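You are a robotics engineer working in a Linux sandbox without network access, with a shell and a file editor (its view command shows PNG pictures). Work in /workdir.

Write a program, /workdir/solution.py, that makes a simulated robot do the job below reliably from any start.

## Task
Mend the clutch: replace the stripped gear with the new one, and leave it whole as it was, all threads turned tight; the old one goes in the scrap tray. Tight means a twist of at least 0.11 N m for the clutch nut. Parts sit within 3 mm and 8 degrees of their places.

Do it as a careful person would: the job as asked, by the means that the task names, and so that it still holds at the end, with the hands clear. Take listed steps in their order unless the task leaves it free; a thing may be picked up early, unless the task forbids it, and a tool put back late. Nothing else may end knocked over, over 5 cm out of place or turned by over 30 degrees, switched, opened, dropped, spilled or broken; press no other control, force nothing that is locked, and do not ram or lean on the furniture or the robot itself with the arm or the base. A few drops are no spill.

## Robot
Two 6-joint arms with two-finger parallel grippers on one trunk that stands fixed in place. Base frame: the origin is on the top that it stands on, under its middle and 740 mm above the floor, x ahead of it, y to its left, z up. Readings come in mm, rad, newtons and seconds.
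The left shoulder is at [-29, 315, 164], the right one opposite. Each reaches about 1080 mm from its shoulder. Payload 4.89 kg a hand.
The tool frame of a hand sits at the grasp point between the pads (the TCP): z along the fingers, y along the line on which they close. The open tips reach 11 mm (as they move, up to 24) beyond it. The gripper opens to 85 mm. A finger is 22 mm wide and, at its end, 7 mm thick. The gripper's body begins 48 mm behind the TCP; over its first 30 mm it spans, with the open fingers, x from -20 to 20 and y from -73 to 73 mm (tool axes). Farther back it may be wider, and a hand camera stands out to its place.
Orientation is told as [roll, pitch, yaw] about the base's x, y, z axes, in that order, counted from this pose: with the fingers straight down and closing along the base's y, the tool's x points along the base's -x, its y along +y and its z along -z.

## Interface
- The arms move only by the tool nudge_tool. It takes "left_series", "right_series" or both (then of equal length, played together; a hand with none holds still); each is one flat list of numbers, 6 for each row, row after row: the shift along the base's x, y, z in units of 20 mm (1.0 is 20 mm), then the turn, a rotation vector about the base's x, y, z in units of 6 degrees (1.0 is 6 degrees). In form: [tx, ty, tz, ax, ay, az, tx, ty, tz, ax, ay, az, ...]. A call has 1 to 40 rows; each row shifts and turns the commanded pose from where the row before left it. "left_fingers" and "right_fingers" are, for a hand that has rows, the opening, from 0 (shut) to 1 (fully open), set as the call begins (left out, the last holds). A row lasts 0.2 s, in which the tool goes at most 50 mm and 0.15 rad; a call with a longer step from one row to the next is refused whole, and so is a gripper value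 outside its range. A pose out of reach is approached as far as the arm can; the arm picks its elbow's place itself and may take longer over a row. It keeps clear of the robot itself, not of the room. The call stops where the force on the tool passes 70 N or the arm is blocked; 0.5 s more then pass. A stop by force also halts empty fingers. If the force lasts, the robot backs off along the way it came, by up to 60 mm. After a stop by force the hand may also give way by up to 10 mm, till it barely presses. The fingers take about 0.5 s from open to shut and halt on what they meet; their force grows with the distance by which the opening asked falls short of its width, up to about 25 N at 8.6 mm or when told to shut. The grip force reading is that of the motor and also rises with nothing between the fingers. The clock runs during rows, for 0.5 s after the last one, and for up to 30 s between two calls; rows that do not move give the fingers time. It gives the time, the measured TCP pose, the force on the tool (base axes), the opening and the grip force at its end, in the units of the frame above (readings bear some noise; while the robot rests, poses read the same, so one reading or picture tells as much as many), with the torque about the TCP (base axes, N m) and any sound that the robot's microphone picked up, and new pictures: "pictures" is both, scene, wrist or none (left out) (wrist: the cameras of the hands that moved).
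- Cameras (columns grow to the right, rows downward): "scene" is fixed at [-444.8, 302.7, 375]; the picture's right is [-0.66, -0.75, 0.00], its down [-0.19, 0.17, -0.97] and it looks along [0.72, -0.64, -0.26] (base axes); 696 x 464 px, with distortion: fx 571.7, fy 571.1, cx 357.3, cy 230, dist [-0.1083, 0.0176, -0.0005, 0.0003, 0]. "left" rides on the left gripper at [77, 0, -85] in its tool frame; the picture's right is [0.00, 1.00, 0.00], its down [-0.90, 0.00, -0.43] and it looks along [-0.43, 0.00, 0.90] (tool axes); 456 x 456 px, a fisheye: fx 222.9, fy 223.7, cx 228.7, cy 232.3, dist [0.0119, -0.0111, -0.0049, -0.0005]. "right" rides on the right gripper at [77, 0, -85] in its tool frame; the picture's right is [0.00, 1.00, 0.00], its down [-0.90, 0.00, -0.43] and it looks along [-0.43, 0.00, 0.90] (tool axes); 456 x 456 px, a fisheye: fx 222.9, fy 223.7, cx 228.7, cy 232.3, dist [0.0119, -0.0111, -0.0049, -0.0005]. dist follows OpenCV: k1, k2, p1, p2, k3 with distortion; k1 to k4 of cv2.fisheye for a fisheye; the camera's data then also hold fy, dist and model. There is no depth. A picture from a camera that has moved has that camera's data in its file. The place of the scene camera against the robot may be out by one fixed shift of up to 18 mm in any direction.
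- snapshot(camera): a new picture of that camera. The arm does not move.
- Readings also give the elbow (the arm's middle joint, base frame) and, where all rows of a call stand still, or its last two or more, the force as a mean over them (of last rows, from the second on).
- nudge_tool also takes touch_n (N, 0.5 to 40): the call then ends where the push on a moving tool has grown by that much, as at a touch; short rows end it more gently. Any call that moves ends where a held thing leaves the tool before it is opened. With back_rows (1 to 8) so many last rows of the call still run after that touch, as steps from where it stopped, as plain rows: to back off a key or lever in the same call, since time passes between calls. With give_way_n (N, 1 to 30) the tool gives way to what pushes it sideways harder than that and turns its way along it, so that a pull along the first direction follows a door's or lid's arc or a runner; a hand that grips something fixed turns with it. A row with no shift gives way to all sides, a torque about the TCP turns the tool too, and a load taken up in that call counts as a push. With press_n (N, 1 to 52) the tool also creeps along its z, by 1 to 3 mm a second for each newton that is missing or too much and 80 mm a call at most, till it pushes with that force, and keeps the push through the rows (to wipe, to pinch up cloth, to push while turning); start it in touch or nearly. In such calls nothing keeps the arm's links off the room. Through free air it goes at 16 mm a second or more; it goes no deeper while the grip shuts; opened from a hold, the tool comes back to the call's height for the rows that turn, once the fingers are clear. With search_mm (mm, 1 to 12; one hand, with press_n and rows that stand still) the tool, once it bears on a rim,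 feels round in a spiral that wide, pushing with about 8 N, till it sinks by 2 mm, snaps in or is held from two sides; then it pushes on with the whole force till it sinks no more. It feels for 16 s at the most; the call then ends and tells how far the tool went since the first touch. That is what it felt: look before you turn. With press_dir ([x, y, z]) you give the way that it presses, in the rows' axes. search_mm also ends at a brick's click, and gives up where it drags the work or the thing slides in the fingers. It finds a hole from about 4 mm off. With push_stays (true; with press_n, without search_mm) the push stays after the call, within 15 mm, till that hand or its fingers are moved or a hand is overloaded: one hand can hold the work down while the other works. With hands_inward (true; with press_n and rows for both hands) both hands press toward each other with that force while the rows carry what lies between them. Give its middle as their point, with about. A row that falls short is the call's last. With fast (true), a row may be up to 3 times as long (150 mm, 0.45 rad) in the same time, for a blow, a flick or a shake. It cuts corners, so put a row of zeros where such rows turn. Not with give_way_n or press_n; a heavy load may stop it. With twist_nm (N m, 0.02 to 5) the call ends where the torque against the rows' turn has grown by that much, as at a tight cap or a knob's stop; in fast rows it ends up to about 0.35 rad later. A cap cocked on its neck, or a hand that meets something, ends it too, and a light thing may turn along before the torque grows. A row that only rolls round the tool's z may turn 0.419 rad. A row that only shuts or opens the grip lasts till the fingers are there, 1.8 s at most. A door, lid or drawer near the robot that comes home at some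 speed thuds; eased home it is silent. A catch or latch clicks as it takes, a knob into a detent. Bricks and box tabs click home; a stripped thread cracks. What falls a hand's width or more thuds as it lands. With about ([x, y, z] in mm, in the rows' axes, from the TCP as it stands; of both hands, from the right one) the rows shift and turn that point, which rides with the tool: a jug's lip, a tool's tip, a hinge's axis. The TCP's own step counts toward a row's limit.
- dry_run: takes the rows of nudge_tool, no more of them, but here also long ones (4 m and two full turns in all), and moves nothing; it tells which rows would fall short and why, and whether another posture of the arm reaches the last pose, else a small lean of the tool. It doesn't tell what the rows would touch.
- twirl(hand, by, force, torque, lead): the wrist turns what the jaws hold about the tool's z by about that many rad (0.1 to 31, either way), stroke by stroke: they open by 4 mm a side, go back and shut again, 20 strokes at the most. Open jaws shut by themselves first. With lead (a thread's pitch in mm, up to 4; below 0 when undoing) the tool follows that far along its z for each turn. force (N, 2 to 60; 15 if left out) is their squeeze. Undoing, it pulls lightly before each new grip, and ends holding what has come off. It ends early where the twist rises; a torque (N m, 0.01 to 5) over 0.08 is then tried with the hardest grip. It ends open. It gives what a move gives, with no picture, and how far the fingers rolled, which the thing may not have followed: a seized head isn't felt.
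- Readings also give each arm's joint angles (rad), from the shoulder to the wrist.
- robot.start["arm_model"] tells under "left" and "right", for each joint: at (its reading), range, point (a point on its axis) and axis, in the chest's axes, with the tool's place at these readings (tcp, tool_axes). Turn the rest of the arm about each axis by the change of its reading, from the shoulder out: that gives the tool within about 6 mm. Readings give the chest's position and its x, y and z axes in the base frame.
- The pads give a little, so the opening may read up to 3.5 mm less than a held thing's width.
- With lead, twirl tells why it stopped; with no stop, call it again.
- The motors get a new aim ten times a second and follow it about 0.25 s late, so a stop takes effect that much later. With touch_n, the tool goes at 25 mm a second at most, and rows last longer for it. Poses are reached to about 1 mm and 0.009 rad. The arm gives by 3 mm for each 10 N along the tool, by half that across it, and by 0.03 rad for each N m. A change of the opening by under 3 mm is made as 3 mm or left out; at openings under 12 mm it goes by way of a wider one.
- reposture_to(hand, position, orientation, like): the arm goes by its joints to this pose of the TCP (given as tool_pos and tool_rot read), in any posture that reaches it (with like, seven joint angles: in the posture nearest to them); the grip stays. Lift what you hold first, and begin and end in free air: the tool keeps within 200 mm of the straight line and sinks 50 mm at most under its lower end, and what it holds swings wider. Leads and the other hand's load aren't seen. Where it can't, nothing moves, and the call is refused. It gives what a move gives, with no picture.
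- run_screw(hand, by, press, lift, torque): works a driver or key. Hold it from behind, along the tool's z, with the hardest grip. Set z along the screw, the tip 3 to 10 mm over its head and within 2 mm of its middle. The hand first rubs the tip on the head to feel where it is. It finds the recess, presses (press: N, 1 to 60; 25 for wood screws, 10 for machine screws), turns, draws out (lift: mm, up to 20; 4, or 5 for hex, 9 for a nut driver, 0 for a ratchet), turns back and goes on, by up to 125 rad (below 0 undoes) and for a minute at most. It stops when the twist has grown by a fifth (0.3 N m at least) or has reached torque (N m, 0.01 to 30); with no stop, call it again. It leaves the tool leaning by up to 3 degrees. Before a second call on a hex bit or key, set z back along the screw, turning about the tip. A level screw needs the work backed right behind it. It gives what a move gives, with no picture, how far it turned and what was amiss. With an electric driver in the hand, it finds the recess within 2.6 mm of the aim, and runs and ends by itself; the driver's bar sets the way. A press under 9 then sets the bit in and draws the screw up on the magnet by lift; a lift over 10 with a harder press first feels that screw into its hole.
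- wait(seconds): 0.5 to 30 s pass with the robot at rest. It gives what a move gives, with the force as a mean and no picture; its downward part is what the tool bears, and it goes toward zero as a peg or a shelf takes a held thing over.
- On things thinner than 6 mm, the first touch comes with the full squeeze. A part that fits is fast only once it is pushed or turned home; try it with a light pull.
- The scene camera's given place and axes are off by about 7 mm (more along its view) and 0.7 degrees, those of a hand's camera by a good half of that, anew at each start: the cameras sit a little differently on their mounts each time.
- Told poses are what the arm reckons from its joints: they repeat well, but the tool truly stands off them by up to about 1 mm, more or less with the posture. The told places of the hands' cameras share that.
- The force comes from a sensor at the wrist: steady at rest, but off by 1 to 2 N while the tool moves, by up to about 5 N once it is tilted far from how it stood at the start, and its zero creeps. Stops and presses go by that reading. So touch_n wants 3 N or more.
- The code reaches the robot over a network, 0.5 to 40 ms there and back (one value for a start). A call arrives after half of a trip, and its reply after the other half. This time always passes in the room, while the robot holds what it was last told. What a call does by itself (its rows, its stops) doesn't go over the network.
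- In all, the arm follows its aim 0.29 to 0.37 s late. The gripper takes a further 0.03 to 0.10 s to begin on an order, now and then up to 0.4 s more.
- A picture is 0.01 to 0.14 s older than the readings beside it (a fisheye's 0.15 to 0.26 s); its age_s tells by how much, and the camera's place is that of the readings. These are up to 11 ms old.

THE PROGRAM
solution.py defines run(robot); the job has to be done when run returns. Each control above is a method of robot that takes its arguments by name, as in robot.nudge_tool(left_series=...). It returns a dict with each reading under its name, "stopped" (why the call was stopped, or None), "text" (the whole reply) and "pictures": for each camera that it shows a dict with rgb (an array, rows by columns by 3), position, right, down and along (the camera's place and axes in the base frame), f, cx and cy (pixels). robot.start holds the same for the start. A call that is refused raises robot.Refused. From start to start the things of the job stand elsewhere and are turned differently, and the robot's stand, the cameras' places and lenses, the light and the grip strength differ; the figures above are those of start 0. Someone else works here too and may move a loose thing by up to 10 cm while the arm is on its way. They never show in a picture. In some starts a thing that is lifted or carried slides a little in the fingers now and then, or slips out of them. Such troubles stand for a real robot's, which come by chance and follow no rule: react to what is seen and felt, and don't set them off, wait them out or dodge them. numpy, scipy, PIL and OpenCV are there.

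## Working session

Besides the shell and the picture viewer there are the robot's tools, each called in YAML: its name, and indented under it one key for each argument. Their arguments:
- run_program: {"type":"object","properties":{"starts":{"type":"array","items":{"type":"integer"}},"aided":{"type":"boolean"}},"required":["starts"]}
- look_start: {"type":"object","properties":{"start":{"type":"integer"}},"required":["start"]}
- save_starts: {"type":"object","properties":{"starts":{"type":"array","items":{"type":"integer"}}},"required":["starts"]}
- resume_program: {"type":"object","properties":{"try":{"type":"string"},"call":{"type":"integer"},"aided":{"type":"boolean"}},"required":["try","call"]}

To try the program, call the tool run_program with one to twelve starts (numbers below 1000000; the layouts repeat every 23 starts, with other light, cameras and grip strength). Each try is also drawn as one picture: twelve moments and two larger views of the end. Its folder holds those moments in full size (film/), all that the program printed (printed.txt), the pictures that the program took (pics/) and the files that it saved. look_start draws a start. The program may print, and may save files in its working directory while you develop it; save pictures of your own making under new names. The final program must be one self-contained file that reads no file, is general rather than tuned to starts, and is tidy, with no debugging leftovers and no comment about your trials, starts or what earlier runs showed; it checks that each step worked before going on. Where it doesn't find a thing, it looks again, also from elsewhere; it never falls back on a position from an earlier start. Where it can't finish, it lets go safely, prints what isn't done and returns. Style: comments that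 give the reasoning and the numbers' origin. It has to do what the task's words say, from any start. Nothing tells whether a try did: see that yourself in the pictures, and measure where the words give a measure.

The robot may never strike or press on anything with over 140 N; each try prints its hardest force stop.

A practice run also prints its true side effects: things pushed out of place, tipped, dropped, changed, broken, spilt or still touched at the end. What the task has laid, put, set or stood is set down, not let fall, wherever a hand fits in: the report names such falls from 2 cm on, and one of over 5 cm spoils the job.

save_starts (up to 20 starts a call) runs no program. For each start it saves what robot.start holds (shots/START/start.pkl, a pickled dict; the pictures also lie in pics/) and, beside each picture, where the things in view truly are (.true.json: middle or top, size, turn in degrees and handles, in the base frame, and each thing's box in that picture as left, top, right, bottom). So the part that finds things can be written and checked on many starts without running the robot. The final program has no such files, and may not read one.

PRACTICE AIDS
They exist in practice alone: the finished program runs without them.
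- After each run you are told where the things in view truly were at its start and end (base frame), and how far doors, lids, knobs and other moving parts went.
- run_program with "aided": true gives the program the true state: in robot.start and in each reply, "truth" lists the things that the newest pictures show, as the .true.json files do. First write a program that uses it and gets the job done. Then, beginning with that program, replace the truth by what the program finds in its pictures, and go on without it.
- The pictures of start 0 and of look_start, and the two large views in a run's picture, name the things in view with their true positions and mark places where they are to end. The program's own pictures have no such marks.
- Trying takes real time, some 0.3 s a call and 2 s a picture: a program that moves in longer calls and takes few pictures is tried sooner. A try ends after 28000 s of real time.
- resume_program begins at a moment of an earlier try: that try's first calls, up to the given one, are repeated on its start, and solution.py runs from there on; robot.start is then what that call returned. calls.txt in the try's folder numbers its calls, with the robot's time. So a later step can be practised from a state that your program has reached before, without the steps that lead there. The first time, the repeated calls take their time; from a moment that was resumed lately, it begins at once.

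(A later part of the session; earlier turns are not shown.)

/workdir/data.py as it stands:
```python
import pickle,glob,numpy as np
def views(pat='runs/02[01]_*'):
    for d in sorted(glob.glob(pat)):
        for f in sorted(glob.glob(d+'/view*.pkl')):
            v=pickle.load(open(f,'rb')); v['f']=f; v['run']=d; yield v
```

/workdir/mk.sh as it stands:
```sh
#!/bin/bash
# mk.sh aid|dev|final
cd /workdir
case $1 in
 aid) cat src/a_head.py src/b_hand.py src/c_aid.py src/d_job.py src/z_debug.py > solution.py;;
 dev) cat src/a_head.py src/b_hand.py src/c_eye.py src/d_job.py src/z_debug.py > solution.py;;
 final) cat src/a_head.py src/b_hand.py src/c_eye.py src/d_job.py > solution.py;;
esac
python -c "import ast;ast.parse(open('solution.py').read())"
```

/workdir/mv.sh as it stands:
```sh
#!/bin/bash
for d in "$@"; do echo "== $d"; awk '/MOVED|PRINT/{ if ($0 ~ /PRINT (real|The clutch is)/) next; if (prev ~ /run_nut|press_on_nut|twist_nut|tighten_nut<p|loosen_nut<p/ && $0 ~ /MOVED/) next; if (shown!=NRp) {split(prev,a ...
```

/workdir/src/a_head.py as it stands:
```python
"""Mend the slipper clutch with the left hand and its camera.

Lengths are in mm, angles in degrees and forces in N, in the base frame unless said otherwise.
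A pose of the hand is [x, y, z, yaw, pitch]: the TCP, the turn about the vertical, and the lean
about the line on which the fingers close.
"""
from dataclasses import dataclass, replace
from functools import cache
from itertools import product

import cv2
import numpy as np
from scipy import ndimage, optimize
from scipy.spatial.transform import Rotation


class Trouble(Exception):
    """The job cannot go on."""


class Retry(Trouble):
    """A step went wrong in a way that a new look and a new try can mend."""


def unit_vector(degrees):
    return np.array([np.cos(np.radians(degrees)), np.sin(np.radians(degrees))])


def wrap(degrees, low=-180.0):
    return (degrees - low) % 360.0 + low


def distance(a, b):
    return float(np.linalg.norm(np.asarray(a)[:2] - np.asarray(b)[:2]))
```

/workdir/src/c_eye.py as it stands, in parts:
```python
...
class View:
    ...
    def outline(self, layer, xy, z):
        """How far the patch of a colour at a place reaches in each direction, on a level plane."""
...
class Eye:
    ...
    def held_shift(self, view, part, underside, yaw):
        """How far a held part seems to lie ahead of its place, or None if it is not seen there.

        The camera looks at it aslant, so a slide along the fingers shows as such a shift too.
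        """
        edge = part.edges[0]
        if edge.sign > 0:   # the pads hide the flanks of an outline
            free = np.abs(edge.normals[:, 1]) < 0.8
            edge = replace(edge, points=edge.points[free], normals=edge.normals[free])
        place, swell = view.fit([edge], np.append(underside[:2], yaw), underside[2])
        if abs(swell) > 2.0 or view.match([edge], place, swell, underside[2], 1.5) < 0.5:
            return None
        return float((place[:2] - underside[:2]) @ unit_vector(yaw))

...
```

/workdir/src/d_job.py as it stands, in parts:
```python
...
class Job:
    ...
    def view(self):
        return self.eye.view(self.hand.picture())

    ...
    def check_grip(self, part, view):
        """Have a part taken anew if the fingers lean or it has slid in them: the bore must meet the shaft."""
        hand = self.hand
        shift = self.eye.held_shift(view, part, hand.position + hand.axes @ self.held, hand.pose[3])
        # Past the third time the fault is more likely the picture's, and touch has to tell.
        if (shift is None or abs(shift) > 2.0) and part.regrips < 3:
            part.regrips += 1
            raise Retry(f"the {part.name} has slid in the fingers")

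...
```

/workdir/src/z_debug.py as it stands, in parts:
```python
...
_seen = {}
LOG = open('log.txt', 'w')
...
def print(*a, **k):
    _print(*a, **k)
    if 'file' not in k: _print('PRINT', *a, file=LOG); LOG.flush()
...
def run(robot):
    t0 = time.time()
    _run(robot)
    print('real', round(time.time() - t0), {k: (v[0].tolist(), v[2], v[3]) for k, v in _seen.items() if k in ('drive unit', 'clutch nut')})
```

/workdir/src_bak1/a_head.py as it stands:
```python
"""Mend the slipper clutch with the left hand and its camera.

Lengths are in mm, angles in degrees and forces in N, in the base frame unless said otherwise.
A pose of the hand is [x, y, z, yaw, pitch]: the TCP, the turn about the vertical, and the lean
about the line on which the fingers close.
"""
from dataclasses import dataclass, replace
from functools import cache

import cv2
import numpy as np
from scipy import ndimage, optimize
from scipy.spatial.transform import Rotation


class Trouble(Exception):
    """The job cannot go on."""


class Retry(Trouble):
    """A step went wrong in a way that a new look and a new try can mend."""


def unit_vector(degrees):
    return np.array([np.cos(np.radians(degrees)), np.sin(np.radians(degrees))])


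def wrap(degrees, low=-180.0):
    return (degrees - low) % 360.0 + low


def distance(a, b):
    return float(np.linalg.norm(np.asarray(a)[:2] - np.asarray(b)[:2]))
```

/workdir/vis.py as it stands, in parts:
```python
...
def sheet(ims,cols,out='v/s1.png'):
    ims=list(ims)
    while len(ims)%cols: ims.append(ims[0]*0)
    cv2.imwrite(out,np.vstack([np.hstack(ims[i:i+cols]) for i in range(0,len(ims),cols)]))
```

```bash
cd /workdir && python - <<'E'
def sub(f,a,b,n=1):
    s=open(f).read(); assert s.count(a)>=1,(f,a); assert n!=1 or s.count(a)==1,(f,a,s.count(a)); open(f,'w').write(s.replace(a,b))
H,E,J='src/b_hand.py','src/c_eye.py','src/d_job.py'
sub(E,'''        if abs(swell) > 2.0 or view.match''','''        # In the shade of the fingers, a part's colour fades up to 3 mm inside its outline.
        if not -3.3 < swell < 2.0 or view.match''')
sub(J,"abs(shift) > 2.0) and","abs(shift) > 2.3) and")
sub('src/z_debug.py',"    print('real', round(time.time() - t0), {k: (v[0].tolist(), v[2], v[3]) for k, v in _seen.items() if k in ('drive unit', 'clutch nut')})\n","    print('END', {k[:8]: (v[0].tolist(), v[2]) for k, v in _seen.items()}, file=LOG)\n")
E
./mk.sh dev
```

```text
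(no output)
```

run_program:
  starts: [47,48,49,50,51,52,53,54,55,57,58,59]
  aided: true

```text
start 47: the program ran to its end; ended at 551 s after 427 calls; force stops 0; side effects: none; picture: runs/031_start47/film.png
truly, at the start (base frame, mm): drive unit middle [136.0, -205.0, 51.0], turned -86.0 degrees; new gear middle [161.0, -327.0, 17.0], turned -110.0 degrees; pressure plate middle [136.0, -207.0, 71.0], turned -86.0 degrees; clutch spring middle [136.0, -207.0, 85.0], turned -86.0 degrees; clutch nut middle [136.0, -207.0, 98.0], turned -86.0 degrees; stripped gear middle [136.0, -207.0, 62.0], turned -86.0 degrees; scrap tray top [150.0, -25.0, 4.0], turned -90.0 degrees; leaflet middle [329.0, -108.0, 133.0], turned -82.0 degrees; scrap tray middle [150.0, -25.0, 11.0], turned -90.0 degrees; gear stand middle [161.0, -327.0, 9.0], turned -110.0 degrees
truly, at the end (base frame, mm): drive unit middle [140.0, -210.0, 51.0], turned -83.0 degrees; new gear middle [140.0, -212.0, 61.0], turned -79.0 degrees; pressure plate middle [140.0, -212.0, 71.0], turned -57.0 degrees; clutch spring middle [140.0, -212.0, 85.0], turned -82.0 degrees; clutch nut middle [140.0, -212.0, 98.0], turned -14.0 degrees; stripped gear middle [150.0, -25.0, 8.0], turned 5.0 degrees; scrap tray top [150.0, -25.0, 4.0], turned -90.0 degrees; leaflet middle [329.0, -108.0, 133.0], turned -82.0 degrees; gear stand middle [161.0, -327.0, 9.0], turned -110.0 degrees; scrap tray middle [150.0, -25.0, 11.0], turned -90.0 degrees
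the part slipped out of the fingers; trying again
The clutch is mended.

start 48: the program ran to its end; ended at 566 s after 411 calls; force stops 0; side effects: none; picture: runs/031_start48/film.png
truly, at the start (base frame, mm): drive unit middle [127.0, -161.0, 51.0], turned -94.0 degrees; new gear middle [163.0, -313.0, 17.0], turned -127.0 degrees; pressure plate middle [127.0, -163.0, 71.0], turned -94.0 degrees; clutch spring middle [127.0, -163.0, 85.0], turned -94.0 degrees; clutch nut middle [127.0, -163.0, 98.0], turned -94.0 degrees; stripped gear middle [127.0, -163.0, 62.0], turned -94.0 degrees; scrap tray top [200.0, -25.0, 4.0], turned -90.0 degrees; leaflet middle [377.0, -142.0, 133.0], turned -89.0 degrees; scrap tray middle [200.0, -25.0, 11.0], turned -90.0 degrees
truly, at the end (base frame, mm): drive unit middle [129.0, -167.0, 51.0], turned -89.0 degrees; new gear middle [130.0, -169.0, 61.0], turned 138.0 degrees; pressure plate middle [129.0, -169.0, 71.0], turned -60.0 degrees; clutch nut middle [130.0, -169.0, 98.0], turned -14.0 degrees; stripped gear middle [201.0, -26.0, 8.0], turned 5.0 degrees; scrap tray top [200.0, -25.0, 4.0], turned -90.0 degrees; leaflet middle [377.0, -142.0, 133.0], turned -89.0 degrees; gear stand middle [163.0, -313.0, 9.0], turned -127.0 degrees; scrap tray middle [200.0, -25.0, 11.0], turned -90.0 degrees
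The clutch is mended.

start 49: the program ran to its end; ended at 552 s after 410 calls; force stops 0; side effects: none; picture: runs/031_start49/film.png
truly, at the start (base frame, mm): drive unit middle [202.0, -177.0, 51.0], turned -53.0 degrees; new gear middle [150.0, -311.0, 17.0], turned -90.0 degrees; pressure plate middle [203.0, -178.0, 71.0], turned -53.0 degrees; clutch spring middle [203.0, -178.0, 85.0], turned -53.0 degrees; clutch nut middle [203.0, -178.0, 98.0], turned -53.0 degrees; stripped gear middle [203.0, -178.0, 62.0], turned -53.0 degrees; scrap tray top [59.0, -200.0, 4.0], turned 160.0 degrees; leaflet middle [376.0, -154.0, 133.0], turned -89.0 degrees; gear stand middle [150.0, -311.0, 9.0], turned -90.0 degrees
truly, at the end (base frame, mm): drive unit middle [202.0, -180.0, 51.0], turned -45.0 degrees; new gear middle [204.0, -181.0, 61.0], turned -141.0 degrees; pressure plate middle [203.0, -181.0, 71.0], turned -40.0 degrees; clutch spring middle [204.0, -181.0, 85.0], turned -51.0 degrees; clutch nut middle [204.0, -181.0, 98.0], turned 29.0 degrees; stripped gear middle [59.0, -200.0, 8.0], turned 5.0 degrees; scrap tray top [59.0, -200.0, 4.0], turned 160.0 degrees; leaflet middle [376.0, -154.0, 133.0], turned -89.0 degrees; scrap tray middle [59.0, -200.0, 11.0], turned 160.0 degrees; gear stand middle [150.0, -312.0, 9.0], turned -90.0 degrees
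the part slipped out of the fingers; trying again
The clutch is mended.

start 50: the program ran to its end; ended at 588 s after 437 calls; force stops 0; side effects: none; picture: runs/031_start50/film.png
truly, at the start (base frame, mm): drive unit middle [252.0, -166.0, 51.0], turned -66.0 degrees; new gear middle [229.0, -344.0, 17.0], turned -69.0 degrees; pressure plate middle [253.0, -168.0, 71.0], turned -66.0 degrees; clutch spring middle [253.0, -168.0, 85.0], turned -66.0 degrees; clutch nut middle [253.0, -168.0, 98.0], turned -66.0 degrees; stripped gear middle [253.0, -168.0, 62.0], turned -66.0 degrees; scrap tray top [113.0, -177.0, 4.0], turned -58.0 degrees; leaflet middle [419.0, -182.0, 133.0], turned -91.0 degrees; gear stand middle [229.0, -344.0, 9.0], turned -69.0 degrees
truly, at the end (base frame, mm): drive unit middle [255.0, -163.0, 51.0], turned -67.0 degrees; new gear middle [256.0, -165.0, 61.0], turned -144.0 degrees; pressure plate middle [256.0, -165.0, 71.0], turned -77.0 degrees; clutch nut middle [256.0, -165.0, 98.0], turned 66.0 degrees; stripped gear middle [115.0, -177.0, 8.0], turned 5.0 degrees; scrap tray top [113.0, -177.0, 4.0], turned -58.0 degrees; leaflet middle [419.0, -182.0, 133.0], turned -91.0 degrees; scrap tray middle [113.0, -177.0, 11.0], turned -58.0 degrees; gear stand middle [229.0, -344.0, 9.0], turned -69.0 degrees
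the part slipped out of the fingers; trying again
The clutch is mended.

start 51: the program ran to its end; ended at 558 s after 407 calls; force stops 0; side effects: none; picture: runs/031_start51/film.png
truly, at the start (base frame, mm): drive unit middle [80.0, -130.0, 51.0], turned -100.0 degrees; new gear middle [131.0, -280.0, 17.0], turned -69.0 degrees; pressure plate middle [79.0, -132.0, 71.0], turned -100.0 degrees; clutch spring middle [79.0, -132.0, 85.0], turned -100.0 degrees; clutch nut middle [79.0, -132.0, 98.0], turned -100.0 degrees; stripped gear middle [79.0, -132.0, 62.0], turned -100.0 degrees; scrap tray top [205.0, -142.0, 4.0], turned 103.0 degrees; leaflet middle [416.0, -260.0, 133.0], turned -90.0 degrees; scrap tray middle [205.0, -142.0, 11.0], turned 103.0 degrees; yellow plug middle [180.0, 253.0, 5.0], turned -90.0 degrees; gear stand middle [131.0, -280.0, 9.0], turned -69.0 degrees
truly, at the end (base frame, mm): drive unit middle [82.0, -130.0, 51.0], turned -101.0 degrees; new gear middle [82.0, -132.0, 61.0], turned -1.0 degrees; pressure plate middle [82.0, -132.0, 71.0], turned -96.0 degrees; clutch spring middle [82.0, -132.0, 85.0], turned -51.0 degrees; clutch nut middle [82.0, -132.0, 98.0], turned -17.0 degrees; stripped gear middle [204.0, -141.0, 8.0], turned -175.0 degrees; scrap tray top [205.0, -142.0, 4.0], turned 103.0 degrees; scrap tray middle [205.0, -142.0, 11.0], turned 103.0 degrees; leaflet middle [416.0, -260.0, 133.0], turned -90.0 degrees; gear stand middle [131.0, -279.0, 9.0], turned -69.0 degrees
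The clutch is mended.

start 52: the program ran to its end; ended at 539 s after 408 calls; force stops 0; side effects: none; picture: runs/031_start52/film.png
truly, at the start (base frame, mm): drive unit middle [58.0, -182.0, 51.0], turned -126.0 degrees; new gear middle [192.0, -312.0, 17.0], turned -103.0 degrees; pressure plate middle [57.0, -183.0, 71.0], turned -126.0 degrees; clutch spring middle [57.0, -183.0, 85.0], turned -126.0 degrees; clutch nut middle [57.0, -183.0, 98.0], turned -126.0 degrees; stripped gear middle [57.0, -183.0, 62.0], turned -126.0 degrees; scrap tray top [200.0, -25.0, 4.0], turned -90.0 degrees; leaflet middle [395.0, -129.0, 133.0], turned -99.0 degrees; scrap tray middle [200.0, -25.0, 11.0], turned -90.0 degrees; gear stand middle [192.0, -312.0, 9.0], turned -103.0 degrees
truly, at the end (base frame, mm): drive unit middle [59.0, -187.0, 51.0], turned -133.0 degrees; new gear middle [58.0, -188.0, 61.0], turned -61.0 degrees; pressure plate middle [58.0, -188.0, 71.0], turned -145.0 degrees; clutch spring middle [58.0, -189.0, 85.0], turned -135.0 degrees; clutch nut middle [58.0, -188.0, 98.0], turned -70.0 degrees; stripped gear middle [200.0, -25.0, 8.0], turned 174.0 degrees; scrap tray top [200.0, -25.0, 4.0], turned -90.0 degrees; leaflet middle [395.0, -129.0, 133.0], turned -99.0 degrees; gear stand middle [192.0, -312.0, 9.0], turned -103.0 degrees; scrap tray middle [200.0, -25.0, 11.0], turned -90.0 degrees
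The clutch is mended.

start 53: the program ran to its end; ended at 559 s after 469 calls; force stops 0; side effects: none; picture: runs/031_start53/film.png
truly, at the start (base frame, mm): drive unit middle [184.0, -173.0, 51.0], turned -165.0 degrees; new gear middle [98.0, -297.0, 17.0], turned -75.0 degrees; pressure plate middle [182.0, -173.0, 71.0], turned -165.0 degrees; clutch spring middle [182.0, -173.0, 85.0], turned -165.0 degrees; clutch nut middle [182.0, -173.0, 98.0], turned -165.0 degrees; stripped gear middle [182.0, -173.0, 62.0], turned -165.0 degrees; scrap tray top [200.0, -25.0, 4.0], turned -90.0 degrees; leaflet middle [387.0, -241.0, 133.0], turned -96.0 degrees; scrap tray middle [200.0, -25.0, 11.0], turned -90.0 degrees
truly, at the end (base frame, mm): drive unit middle [186.0, -173.0, 51.0], turned -164.0 degrees; new gear middle [184.0, -174.0, 61.0], turned -109.0 degrees; pressure plate middle [184.0, -174.0, 71.0], turned -170.0 degrees; clutch spring middle [184.0, -174.0, 85.0], turned 178.0 degrees; clutch nut middle [184.0, -174.0, 98.0], turned -70.0 degrees; stripped gear middle [200.0, -25.0, 8.0], turned -175.0 degrees; scrap tray top [200.0, -25.0, 4.0], turned -90.0 degrees; leaflet middle [387.0, -241.0, 133.0], turned -96.0 degrees; scrap tray middle [200.0, -25.0, 11.0], turned -90.0 degrees; gear stand middle [97.0, -296.0, 9.0], turned -75.0 degrees
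The clutch is mended.

start 54: the program ran to its end; ended at 605 s after 488 calls; force stops 0; side effects: none; picture: runs/031_start54/film.png
truly, at the start (base frame, mm): drive unit middle [5.0, -154.0, 51.0], turned -70.0 degrees; new gear middle [30.0, -270.0, 17.0], turned -101.0 degrees; pressure plate middle [5.0, -155.0, 71.0], turned -70.0 degrees; clutch nut middle [5.0, -155.0, 98.0], turned -70.0 degrees; stripped gear middle [5.0, -155.0, 62.0], turned -70.0 degrees; scrap tray top [205.0, -205.0, 4.0], turned -158.0 degrees; leaflet middle [379.0, -240.0, 133.0], turned -90.0 degrees; scrap tray middle [205.0, -205.0, 11.0], turned -158.0 degrees; yellow plug middle [130.0, 203.0, 5.0], turned -90.0 degrees
truly, at the end (base frame, mm): drive unit middle [8.0, -161.0, 51.0], turned -70.0 degrees; new gear middle [8.0, -163.0, 61.0], turned 138.0 degrees; pressure plate middle [8.0, -163.0, 71.0], turned -75.0 degrees; clutch nut middle [8.0, -163.0, 98.0], turned 42.0 degrees; stripped gear middle [207.0, -205.0, 8.0], turned 6.0 degrees; scrap tray top [205.0, -205.0, 4.0], turned -158.0 degrees; leaflet middle [379.0, -240.0, 133.0], turned -90.0 degrees; scrap tray middle [205.0, -205.0, 11.0], turned -158.0 degrees; gear stand middle [30.0, -270.0, 9.0], turned -101.0 degrees
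The clutch is mended.

start 55: the program ran to its end; ended at 446 s after 759 calls; force stops 0; side effects: none; picture: runs/031_start55/film.png
truly, at the start (base frame, mm): drive unit middle [138.0, -167.0, 51.0], turned -27.0 degrees; new gear middle [150.0, -300.0, 17.0], turned -74.0 degrees; pressure plate middle [140.0, -168.0, 71.0], turned -27.0 degrees; clutch spring middle [140.0, -168.0, 85.0], turned -27.0 degrees; clutch nut middle [140.0, -168.0, 98.0], turned -27.0 degrees; stripped gear middle [140.0, -168.0, 62.0], turned -27.0 degrees; scrap tray top [150.0, -25.0, 4.0], turned -90.0 degrees; leaflet middle [352.0, -239.0, 133.0], turned -86.0 degrees; scrap tray middle [150.0, -25.0, 11.0], turned -90.0 degrees; gear stand middle [150.0, -300.0, 9.0], turned -74.0 degrees
truly, at the end (base frame, mm): drive unit middle [139.0, -168.0, 51.0], turned -26.0 degrees; new gear middle [141.0, -168.0, 62.0], turned -105.0 degrees; pressure plate middle [28.0, -83.0, 7.0], turned -41.0 degrees; clutch spring middle [181.0, -120.0, 7.0], turned -137.0 degrees; clutch nut middle [39.0, -200.0, 7.0], turned 93.0 degrees; stripped gear middle [150.0, -26.0, 8.0], turned 5.0 degrees; scrap tray top [150.0, -25.0, 4.0], turned -90.0 degrees; leaflet middle [352.0, -239.0, 133.0], turned -86.0 degrees; gear stand middle [150.0, -301.0, 9.0], turned -74.0 degrees; scrap tray middle [150.0, -25.0, 11.0], turned -90.0 degrees
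the fingers did not find the pressure plate; trying again
Stopped, as the pressure plate cannot be measured. Not done: put on the pressure plate; put on the clutch spring; put on the clutch nut; tighten the nut; put the unit back; see that the stripped gear is in the tray.

start 57: the program ran to its end; ended at 571 s after 404 calls; force stops 0; side effects: none; picture: runs/031_start57/film.png
truly, at the start (base frame, mm): drive unit middle [213.0, -169.0, 51.0], turned -135.0 degrees; new gear middle [162.0, -318.0, 17.0], turned -122.0 degrees; pressure plate middle [212.0, -170.0, 71.0], turned -135.0 degrees; clutch spring middle [212.0, -170.0, 85.0], turned -135.0 degrees; clutch nut middle [212.0, -170.0, 98.0], turned -135.0 degrees; stripped gear middle [212.0, -170.0, 62.0], turned -135.0 degrees; scrap tray top [200.0, -25.0, 4.0], turned -90.0 degrees; leaflet middle [405.0, -135.0, 133.0], turned -92.0 degrees; gear stand middle [162.0, -318.0, 9.0], turned -122.0 degrees; scrap tray middle [200.0, -25.0, 11.0], turned -90.0 degrees
truly, at the end (base frame, mm): drive unit middle [214.0, -172.0, 51.0], turned -141.0 degrees; new gear middle [213.0, -173.0, 61.0], turned -88.0 degrees; pressure plate middle [213.0, -173.0, 71.0], turned -146.0 degrees; clutch nut middle [213.0, -173.0, 98.0], turned -69.0 degrees; stripped gear middle [200.0, -26.0, 8.0], turned -169.0 degrees; scrap tray top [200.0, -25.0, 4.0], turned -90.0 degrees; leaflet middle [405.0, -135.0, 133.0], turned -92.0 degrees; gear stand middle [162.0, -318.0, 9.0], turned -122.0 degrees; scrap tray middle [200.0, -25.0, 11.0], turned -90.0 degrees
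the part slipped out of the fingers; trying again
The clutch is mended.

start 58: the program ran to its end; ended at 610 s after 433 calls; force stops 0; side effects: none; picture: runs/031_start58/film.png
truly, at the start (base frame, mm): drive unit middle [60.0, -130.0, 51.0], turned -74.0 degrees; new gear middle [253.0, -245.0, 17.0], turned -124.0 degrees; pressure plate middle [60.0, -131.0, 71.0], turned -74.0 degrees; clutch spring middle [60.0, -131.0, 85.0], turned -74.0 degrees; clutch nut middle [60.0, -131.0, 98.0], turned -74.0 degrees; stripped gear middle [60.0, -131.0, 62.0], turned -74.0 degrees; scrap tray top [238.0, -102.0, 4.0], turned 98.0 degrees; leaflet middle [429.0, -190.0, 133.0], turned -90.0 degrees; scrap tray middle [238.0, -102.0, 11.0], turned 98.0 degrees
truly, at the end (base frame, mm): drive unit middle [61.0, -132.0, 51.0], turned -67.0 degrees; new gear middle [61.0, -134.0, 61.0], turned 164.0 degrees; pressure plate middle [61.0, -134.0, 71.0], turned -157.0 degrees; clutch nut middle [62.0, -134.0, 98.0], turned -75.0 degrees; stripped gear middle [238.0, -104.0, 8.0], turned 4.0 degrees; scrap tray top [238.0, -102.0, 4.0], turned 98.0 degrees; leaflet middle [429.0, -190.0, 133.0], turned -90.0 degrees; scrap tray middle [238.0, -102.0, 11.0], turned 98.0 degrees; gear stand middle [253.0, -245.0, 9.0], turned -124.0 degrees
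the fingers did not find the pressure plate; trying again
The clutch is mended.

start 59: the program ran to its end; ended at 555 s after 403 calls; force stops 0; side effects: none; picture: runs/031_start59/film.png
truly, at the start (base frame, mm): drive unit middle [216.0, -163.0, 51.0], turned -64.0 degrees; new gear middle [232.0, -366.0, 17.0], turned -82.0 degrees; pressure plate middle [217.0, -164.0, 71.0], turned -64.0 degrees; clutch spring middle [217.0, -164.0, 85.0], turned -64.0 degrees; clutch nut middle [217.0, -164.0, 98.0], turned -64.0 degrees; stripped gear middle [217.0, -164.0, 62.0], turned -64.0 degrees; scrap tray top [200.0, -25.0, 4.0], turned -90.0 degrees; leaflet middle [393.0, -149.0, 133.0], turned -93.0 degrees; gear stand middle [232.0, -366.0, 9.0], turned -82.0 degrees; scrap tray middle [200.0, -25.0, 11.0], turned -90.0 degrees
truly, at the end (base frame, mm): drive unit middle [222.0, -159.0, 51.0], turned -64.0 degrees; new gear middle [223.0, -160.0, 61.0], turned -141.0 degrees; pressure plate middle [223.0, -160.0, 71.0], turned -50.0 degrees; clutch spring middle [222.0, -160.0, 85.0], turned -65.0 degrees; clutch nut middle [222.0, -161.0, 98.0], turned 40.0 degrees; stripped gear middle [201.0, -24.0, 8.0], turned -4.0 degrees; scrap tray top [200.0, -25.0, 4.0], turned -90.0 degrees; leaflet middle [393.0, -149.0, 133.0], turned -93.0 degrees; scrap tray middle [200.0, -25.0, 11.0], turned -90.0 degrees; gear stand middle [232.0, -366.0, 9.0], turned -82.0 degrees
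The clutch is mended.
```

```bash
cd /workdir && N=14 ./mv.sh runs/031_* | cut -c1-150; grep -n -A45 "did not find the pressure plate" runs/031_start55/log.txt | cut -c1-150 | head -50
```

```text
== runs/031_start47
  @139 208.6 go<set_down<lay_aside<take_off
      MOVED clutch spring [139, -211, 115] -> [72, -131, 7] rel [0.2, 0, 19.5] -> [-2.3, 0.3, 44.3] tilt 1 0 yaw -81 -75
PRINT the part slipped out of the fingers; trying again
== runs/031_start48
== runs/031_start49
  @124 189.6 go<set_down<lay_aside<take_off
      MOVED clutch nut [204, -180, 115] -> [199, -69, 7] rel [0.2, 0.2, 19] -> [0.9, 0.5, 44.2] tilt 0 0 yaw 52 65
PRINT the part slipped out of the fingers; trying again
  @153 217.1 go<set_down<lay_aside<take_off
      MOVED clutch spring [204, -180, 115] -> [120, -101, 34] rel [0.9, 0.2, 20] -> [0.9, -0.6, 18.2] tilt 0 0 yaw -44 -39
  @296 413.9 fingers<close_on<take_from_table<fetch
      MOVED clutch nut [199, -69, 7] -> [199, -70, 7] rel [-0.9, 1, 19.4] -> [-0.3, 0.2, 19.4] tilt 0 4 yaw 65 65
  @309 426.1 go<feel_down<mount<put_on
      MOVED clutch nut [204, -180, 112] -> [204, -180, 106] rel [-1.1, -0.2, 19.9] -> [-0.9, -0.6, 18.6] tilt 4 1 yaw 70 70
== runs/031_start50
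  @194 293.5 go<look_at<look_at_unit<mount
      MOVED new gear [229, -344, 31] -> [271, -203, 132] rel [0.5, -0.5, 18.2] -> [-0.7, -0, 20] tilt 1 0 yaw -69 -142
  @208 310.2 go<rise<mount<put_on
PRINT the part slipped out of the fingers; trying again
== runs/031_start51
== runs/031_start52
  @281 398.0 fingers<close_on<take_from_table<fetch
      MOVED clutch nut [150, -209, 7] -> [149, -210, 7] rel [1.5, -1.8, 19.4] -> [1.1, -0.4, 19.4] tilt 0 3 yaw -37 -38
== runs/031_start53
== runs/031_start54
  @53 69.0 go<carry_unit<make_room<persist
      MOVED drive unit [5, -153, 51] -> [27, -166, 57] rel [5.5, 1.9, 68.9] -> [5.7, 1.7, 69.6] tilt 0 0 yaw -70 -70
  @55 71.7 go<feel_down<carry_unit<make_room
      MOVED drive unit [27, -166, 57] -> [26, -166, 51] rel [5.7, 1.7, 69.6] -> [5.9, 2.7, 68.9] tilt 0 0 yaw -70 -70
  @145 225.2 picture<view<_dbg_view<look_at
      MOVED clutch spring [5, -155, 85] -> [30, -173, 85] rel [196.1, 24.3, 244] -> [40.5, 0.4, 66.7] tilt 0 0 yaw -70 -60
  @377 586.6 go<carry_unit<put_unit_back<persist
      MOVED drive unit [30, -174, 51] -> [5, -155, 58] rel [-1.2, -1.1, 67.7] -> [-2.3, -1.6, 68] tilt 0 0 yaw -66 -71
  @380 590.7 fingers<carry_unit<put_unit_back<persist
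      MOVED drive unit [5, -155, 57] -> [8, -161, 51] rel [-2.2, -1.5, 68.4] -> [2.1, 3.6, 74.4] tilt 0 0 yaw -71 -70
      MOVED new gear [6, -157, 68] -> [8, -163, 61] rel [-0.7, 0.2, 57.4] -> [2.7, 5.5, 64.4] tilt 0 0 yaw 138 138
      MOVED pressure plate [6, -157, 78] -> [8, -163, 71] rel [-0.6, 0.2, 47.4] -> [2.8, 5.5, 54.4] tilt 0 0 yaw -75 -75
      MOVED clutch nut [6, -157, 105] -> [8, -163, 98] rel [-0.4, 0.1, 20.4] -> [3, 5.4, 27.4] tilt 0 0 yaw 42 42
== runs/031_start55
  @210 325.6 go<take_from_table<fetch<put_on
      MOVED pressure plate [40, -150, 7] -> [30, -94, 7] rel [-0.2, -0.4, 67.3] -> [34.6, 45.7, 47.4] tilt 0 0 yaw -51 -43
  @212 327.7 go<feel_down<close_on<take_from_table
      MOVED pressure plate [30, -94, 7] -> [28, -83, 7] rel [34.6, 45.7, 47.4] -> [41.3, 55, 21.9] tilt 0 0 yaw -43 -41
  @215 330.5 fingers<close_on<take_from_table<fetch
PRINT the fingers did not find the pressure plate; trying again
  @307 442.8 picture<view<_dbg_view<survey
PRINT Stopped, as the pressure plate cannot be measured. Not done: put on the pressure plate; put on the clutch spring; put on the clutch nut; tighten
== runs/031_start57
  @139 220.3 go<feel_down<set_down<lay_aside
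      MOVED clutch spring [240, -249, 32] -> [240, -251, 7] rel [0.5, 0.6, 19.5] -> [-0.5, -0.6, 31.4] tilt 0 0 yaw -133 -139
PRINT the part slipped out of the fingers; trying again
== runs/031_start58
  @129 202.0 picture<view<_dbg_view<look_at
      MOVED clutch spring [60, -131, 85] -> [62, -135, 85] rel [141.5, 49.3, 244.8] -> [39.4, 0.2, 67.1] tilt 0 0 yaw -74 -68
  @213 325.5 go<take_from_table<fetch<put_on
      MOVED pressure plate [129, -140, 7] -> [118, -191, 7] rel [-0.9, 0.2, 67.4] -> [-27.6, 45.2, 47.2] tilt 0 0 yaw -148 -148
  @215 327.6 go<feel_down<close_on<take_from_table
      MOVED pressure plate [118, -191, 7] -> [116, -200, 7] rel [-27.6, 45.2, 47.2] -> [-32.6, 53, 22.3] tilt 0 0 yaw -148 -148
  @218 330.2 fingers<close_on<take_from_table<fetch
PRINT the fingers did not find the pressure plate; trying again
  @295 429.9 go<look_at<look_at_unit<mount
      MOVED clutch spring [150, -190, 22] -> [25, -121, 136] rel [1.1, -0.5, 19.8] -> [1.3, -0.3, 16.1] tilt 0 1 yaw -33 -30
== runs/031_start59
216:PRINT the fingers did not find the pressure plate; trying again
217-332.0 fingers<recover<persist<run 3 17.2  pos [41.9, -150.5, 28.9] aim [41.4, -150.2, 29.4, -25.0, 0.0] F [0.4, 0.3, 0.1] Tz 0.02 w 17.5 0.0 
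218-334.5 go<rise<recover<persist 9 None  pos [41.6, -150.0, 151.2] aim [41.4, -150.2, 152.0, -25.0, 0.0] F [0.2, -0.5, -0.4] Tz -0.02 w 17.5 0.0 
219-336.8 go<survey<find_things<recover 8 None  pos [200.4, -180.1, 328.9] aim [200.0, -180.0, 330.0, 0.0, 0.0] F [-0.2, 0.2, -0.5] Tz -0.02 w 17.2 0.
220-337.7 picture<view<_dbg_view<survey 1 None  pos [200.3, -180.2, 328.9] aim [200.0, -180.0, 330.0, 0.0, 0.0] F [-0.4, 0.1, -0.5] Tz -0.02 w 17.2 0.
221-   view 21 survey
222-   = far_edge [244.6, -0.06]
223-   = find_unit [140.18, -168.58, -26.2]
224-   = find_tray [150.89, -24.46, -0.08]
225-342.4 go<take_from_table<fetch<put_on 9 30  pos [41.1, -150.4, 73.5] aim [41.4, -150.2, 74.4, 5.0, 0.0] F [0.8, 0.0, -0.1] Tz 0.01 w 30.5 0.1 
226-343.3 picture<view<_dbg_view<take_from_table 1 None  pos [41.3, -150.2, 73.5] aim [41.4, -150.2, 74.4, 5.0, 0.0] F [0.8, 0.1, 0.1] Tz 0.01 w 30.5 
227-   view 22 take_from_table
228-   = find_part pressure plate None
229-345.8 go<survey<find_things<take_from_table 9 None  pos [200.3, -179.9, 329.6] aim [200.0, -180.0, 330.0, 0.0, 0.0] F [-0.9, 0.2, -0.3] Tz -0.02 w
230-346.7 picture<view<_dbg_view<survey 1 None  pos [200.0, -180.0, 329.6] aim [200.0, -180.0, 330.0, 0.0, 0.0] F [-0.6, 0.3, -0.3] Tz -0.02 w 30.5 0.
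231-   view 23 survey
232-   = far_edge [242.7, -0.07]
233-   = find_unit [140.03, -168.54, -26.3]
234-   = find_tray [149.35, -24.58, 0.33]
235-   = find_part pressure plate [26.93, -83.16]
236-354.6 go<take_from_table<fetch<put_on 17 30  pos [27.9, -79.4, 75.7] aim [27.5, -79.9, 75.7, -100.0, -8.0] F [0.0, -0.1, -0.1] Tz 0.0 w 30.5 0.1 
237-355.5 picture<view<_dbg_view<take_from_table 1 None  pos [27.8, -79.2, 75.7] aim [27.5, -79.9, 75.7, -100.0, -8.0] F [0.1, -0.2, -0.2] Tz 0.0 w 30
238-   view 24 take_from_table
239-   = find_part pressure plate None
240-359.7 go<survey<find_things<take_from_table 17 None  pos [200.4, -180.1, 328.9] aim [200.0, -180.0, 330.0, -0.0, 0.0] F [0.2, 0.4, 0.2] Tz -0.01 w
241-360.5 picture<view<_dbg_view<survey 1 None  pos [200.2, -180.1, 329.0] aim [200.0, -180.0, 330.0, -0.0, 0.0] F [0.0, 0.5, 0.3] Tz -0.01 w 30.5 0.0
242-   view 25 survey
243-   = far_edge [242.7, -0.07]
244-   = find_unit [140.15, -168.54, -26.25]
245-   = find_tray [149.84, -24.62, 0.2]
246-   = find_part pressure plate [27.02, -83.13]
247-368.4 go<take_from_table<fetch<put_on 17 30  pos [27.7, -79.6, 75.4] aim [27.6, -79.8, 75.7, -100.0, -8.0] F [-0.1, 0.1, -0.1] Tz 0.0 w 30.5 0.0 
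248-369.3 picture<view<_dbg_view<take_from_table 1 None  pos [27.7, -79.5, 75.4] aim [27.6, -79.8, 75.7, -100.0, -8.0] F [-0.2, 0.2, -0.2] Tz 0.01 w 3
249-   view 26 take_from_table
250-   = find_part pressure plate None
251-373.4 go<survey<find_things<take_from_table 17 None  pos [200.2, -180.3, 329.3] aim [200.0, -180.0, 330.0, -0.0, 0.0] F [0.3, -0.2, -0.2] Tz -0.01
252-374.3 picture<view<_dbg_view<survey 1 None  pos [200.1, -180.3, 329.3] aim [200.0, -180.0, 330.0, -0.0, 0.0] F [0.4, -0.1, -0.2] Tz -0.02 w 30.5 0
253-   view 27 survey
254-   = far_edge [244.6, -0.06]
255-   = find_unit [140.04, -168.58, -26.36]
256-   = find_tray [149.92, -24.57, 0.34]
257-   = find_part pressure plate [27.24, -83.32]
258-382.2 go<take_from_table<fetch<put_on 17 30  pos [27.5, -81.2, 76.1] aim [27.8, -80.0, 75.7, -100.0, -8.0] F [0.5, 0.1, 0.1] Tz -0.01 w 30.5 0.1 
259-383.1 picture<view<_dbg_view<take_from_table 1 None  pos [27.9, -80.7, 75.6] aim [27.8, -80.0, 75.7, -100.0, -8.0] F [0.2, -0.5, -0.4] Tz -0.01 w 
260-   view 28 take_from_table
261-   = find_part pressure plate None
```

```bash
cd /workdir && python - <<'E'
from vis import *
ims=[]
for n in (20,24,25):
    v=pickle.load(open(f'runs/031_start55/view{n:03d}.pkl','rb')); ims.append(v['pic']['rgb'][:,:,::-1].copy())
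sheet(ims,3)
E
grep -n "take_from_table" runs/031_start55/log.txt | grep "go<take" | cut -c1-140 | tail -9; sed -n 196,215p runs/031_start55/log.txt | cut -c1-170
```

```text
210:325.6 go<take_from_table<fetch<put_on 1 None  pos [41.9, -150.2, 54.2] aim [41.4, -150.2, 54.4, -25.0, 0.0] F [-0.2, -0.6, 0.0] Tz 0.02 
225:342.4 go<take_from_table<fetch<put_on 9 30  pos [41.1, -150.4, 73.5] aim [41.4, -150.2, 74.4, 5.0, 0.0] F [0.8, 0.0, -0.1] Tz 0.01 w 30.
236:354.6 go<take_from_table<fetch<put_on 17 30  pos [27.9, -79.4, 75.7] aim [27.5, -79.9, 75.7, -100.0, -8.0] F [0.0, -0.1, -0.1] Tz 0.0 w 
247:368.4 go<take_from_table<fetch<put_on 17 30  pos [27.7, -79.6, 75.4] aim [27.6, -79.8, 75.7, -100.0, -8.0] F [-0.1, 0.1, -0.1] Tz 0.0 w 
258:382.2 go<take_from_table<fetch<put_on 17 30  pos [27.5, -81.2, 76.1] aim [27.8, -80.0, 75.7, -100.0, -8.0] F [0.5, 0.1, 0.1] Tz -0.01 w 
269:395.9 go<take_from_table<fetch<put_on 17 30  pos [27.7, -81.1, 76.1] aim [27.7, -80.1, 75.7, -100.0, -8.0] F [0.2, -1.0, -0.4] Tz 0.0 w 
280:409.5 go<take_from_table<fetch<put_on 17 30  pos [27.4, -80.2, 75.9] aim [27.6, -80.0, 75.7, -100.0, -8.0] F [0.5, 0.0, -0.8] Tz -0.01 w
291:423.3 go<take_from_table<fetch<put_on 17 30  pos [27.5, -79.0, 75.8] aim [27.6, -79.5, 75.7, -100.0, -8.0] F [0.6, 0.1, -0.6] Tz -0.02 w
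302:436.9 go<take_from_table<fetch<put_on 17 30  pos [27.7, -80.6, 75.7] aim [27.6, -80.0, 75.7, -100.0, -8.0] F [-0.2, 0.1, -0.7] Tz 0.01 w
   = held_shift new gear 1.47
306.0 go<mount<put_on<persist 2 None  pos [141.6, -169.5, 152.4] aim [141.4, -168.7, 152.0, -26.5, 0.0] F [0.4, -0.3, -0.6] Tz -0.01 w 48.5 25.0 
306.9 go<settle<mount<put_on 1 None  pos [141.7, -169.3, 127.0] aim [141.4, -168.7, 127.0, -26.5, 0.0] F [0.2, 0.2, 0.7] Tz 0.02 w 48.5 24.1 
307.8 go<settle<mount<put_on 1 None  pos [141.2, -168.5, 127.2] aim [141.4, -168.7, 127.0, -26.5, 0.0] F [0.2, 0.0, 0.3] Tz 0.02 w 48.5 24.5 
310.9 go<feel_down<mount<put_on 12 None {'touch_n': 3.0} pos [141.3, -168.6, 116.3] aim [141.4, -168.7, 116.0, -26.5, 0.0] F [0.8, 0.3, 0.1] Tz 0.01 w 48.5 24.4 
314.9 go<feel_down<mount<put_on 17 None {'touch_n': 3.0} pos [141.6, -168.4, 83.8] aim [141.4, -168.7, 83.0, -26.5, 0.0] F [0.2, -0.2, 0.4] Tz 0.02 w 48.5 25.1 
317.0 go<feel_down<mount<put_on 9 None {'touch_n': 3.0} pos [141.5, -168.3, 79.3] aim [141.5, -168.3, 79.3, -26.2, 0.1] F [0.1, 0.2, 1.0] Tz 0.01 w 48.5 24.3 ['stopped in
318.5 fingers<release<mount<put_on 3 52.0  pos [141.5, -168.3, 79.3] aim [141.5, -168.3, 79.3, -26.2, 0.1] F [0.1, 0.2, 0.7] Tz 0.02 w 51.5 0.0 
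320.0 fingers<release<mount<put_on 3 59.0  pos [141.5, -168.3, 79.3] aim [141.5, -168.3, 79.3, -26.2, 0.1] F [0.1, 0.3, 0.6] Tz 0.02 w 59.5 0.0 
321.7 go<rise<mount<put_on 5 None  pos [141.3, -168.3, 151.7] aim [141.5, -168.3, 152.0, -26.2, 0.1] F [0.7, -0.6, 0.0] Tz -0.02 w 59.5 0.1 
323.8 go<take_from_table<fetch<put_on 6 30  pos [39.9, -149.7, 74.2] aim [40.0, -150.0, 74.4, -25.0, 0.0] F [0.4, 0.4, 0.2] Tz 0.01 w 29.5 0.0 
324.7 picture<view<_dbg_view<take_from_table 1 None  pos [40.0, -149.6, 74.3] aim [40.0, -150.0, 74.4, -25.0, 0.0] F [0.4, 0.2, 0.2] Tz 0.01 w 29.5 0.0 
   view 20 take_from_table
   = find_part pressure plate [41.45, -150.21]
325.6 go<take_from_table<fetch<put_on 1 None  pos [41.9, -150.2, 54.2] aim [41.4, -150.2, 54.4, -25.0, 0.0] F [-0.2, -0.6, 0.0] Tz 0.02 w 29.5 0.1 
      MOVED pressure plate [40.0, -150.0, 7.0] -> [30.0, -94.0, 7.0] rel [-0.2, -0.4, 67.3] -> [34.6, 45.7, 47.4] tilt 0 0 yaw -51.0 -43.0
327.7 go<feel_down<close_on<take_from_table 7 None {'touch_n': 3.0} pos [41.9, -150.4, 28.8] aim [41.4, -150.2, 29.4, -25.0, 0.0] F [0.3, 0.1, 0.1] Tz 0.02 w 29.5 0.1 
      MOVED pressure plate [30.0, -94.0, 7.0] -> [28.0, -83.0, 7.0] rel [34.6, 45.7, 47.4] -> [41.3, 55.0, 21.9] tilt 0 0 yaw -43.0 -41.0
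329.0 weigh<close_on<take_from_table<fetch 3 None  pos [41.9, -150.5, 28.9] aim [41.4, -150.2, 29.4, -25.0, 0.0] F [0.4, 0.3, 0.1] Tz 0.02 w 29.5 0.0 
330.5 fingers<close_on<take_from_table<fetch 3 7.5  pos [41.9, -150.5, 28.9] aim [41.4, -150.2, 29.4, -25.0, 0.0] F [0.4, 0.3, 0.1] Tz 0.01 w 7.2 0.1 
```

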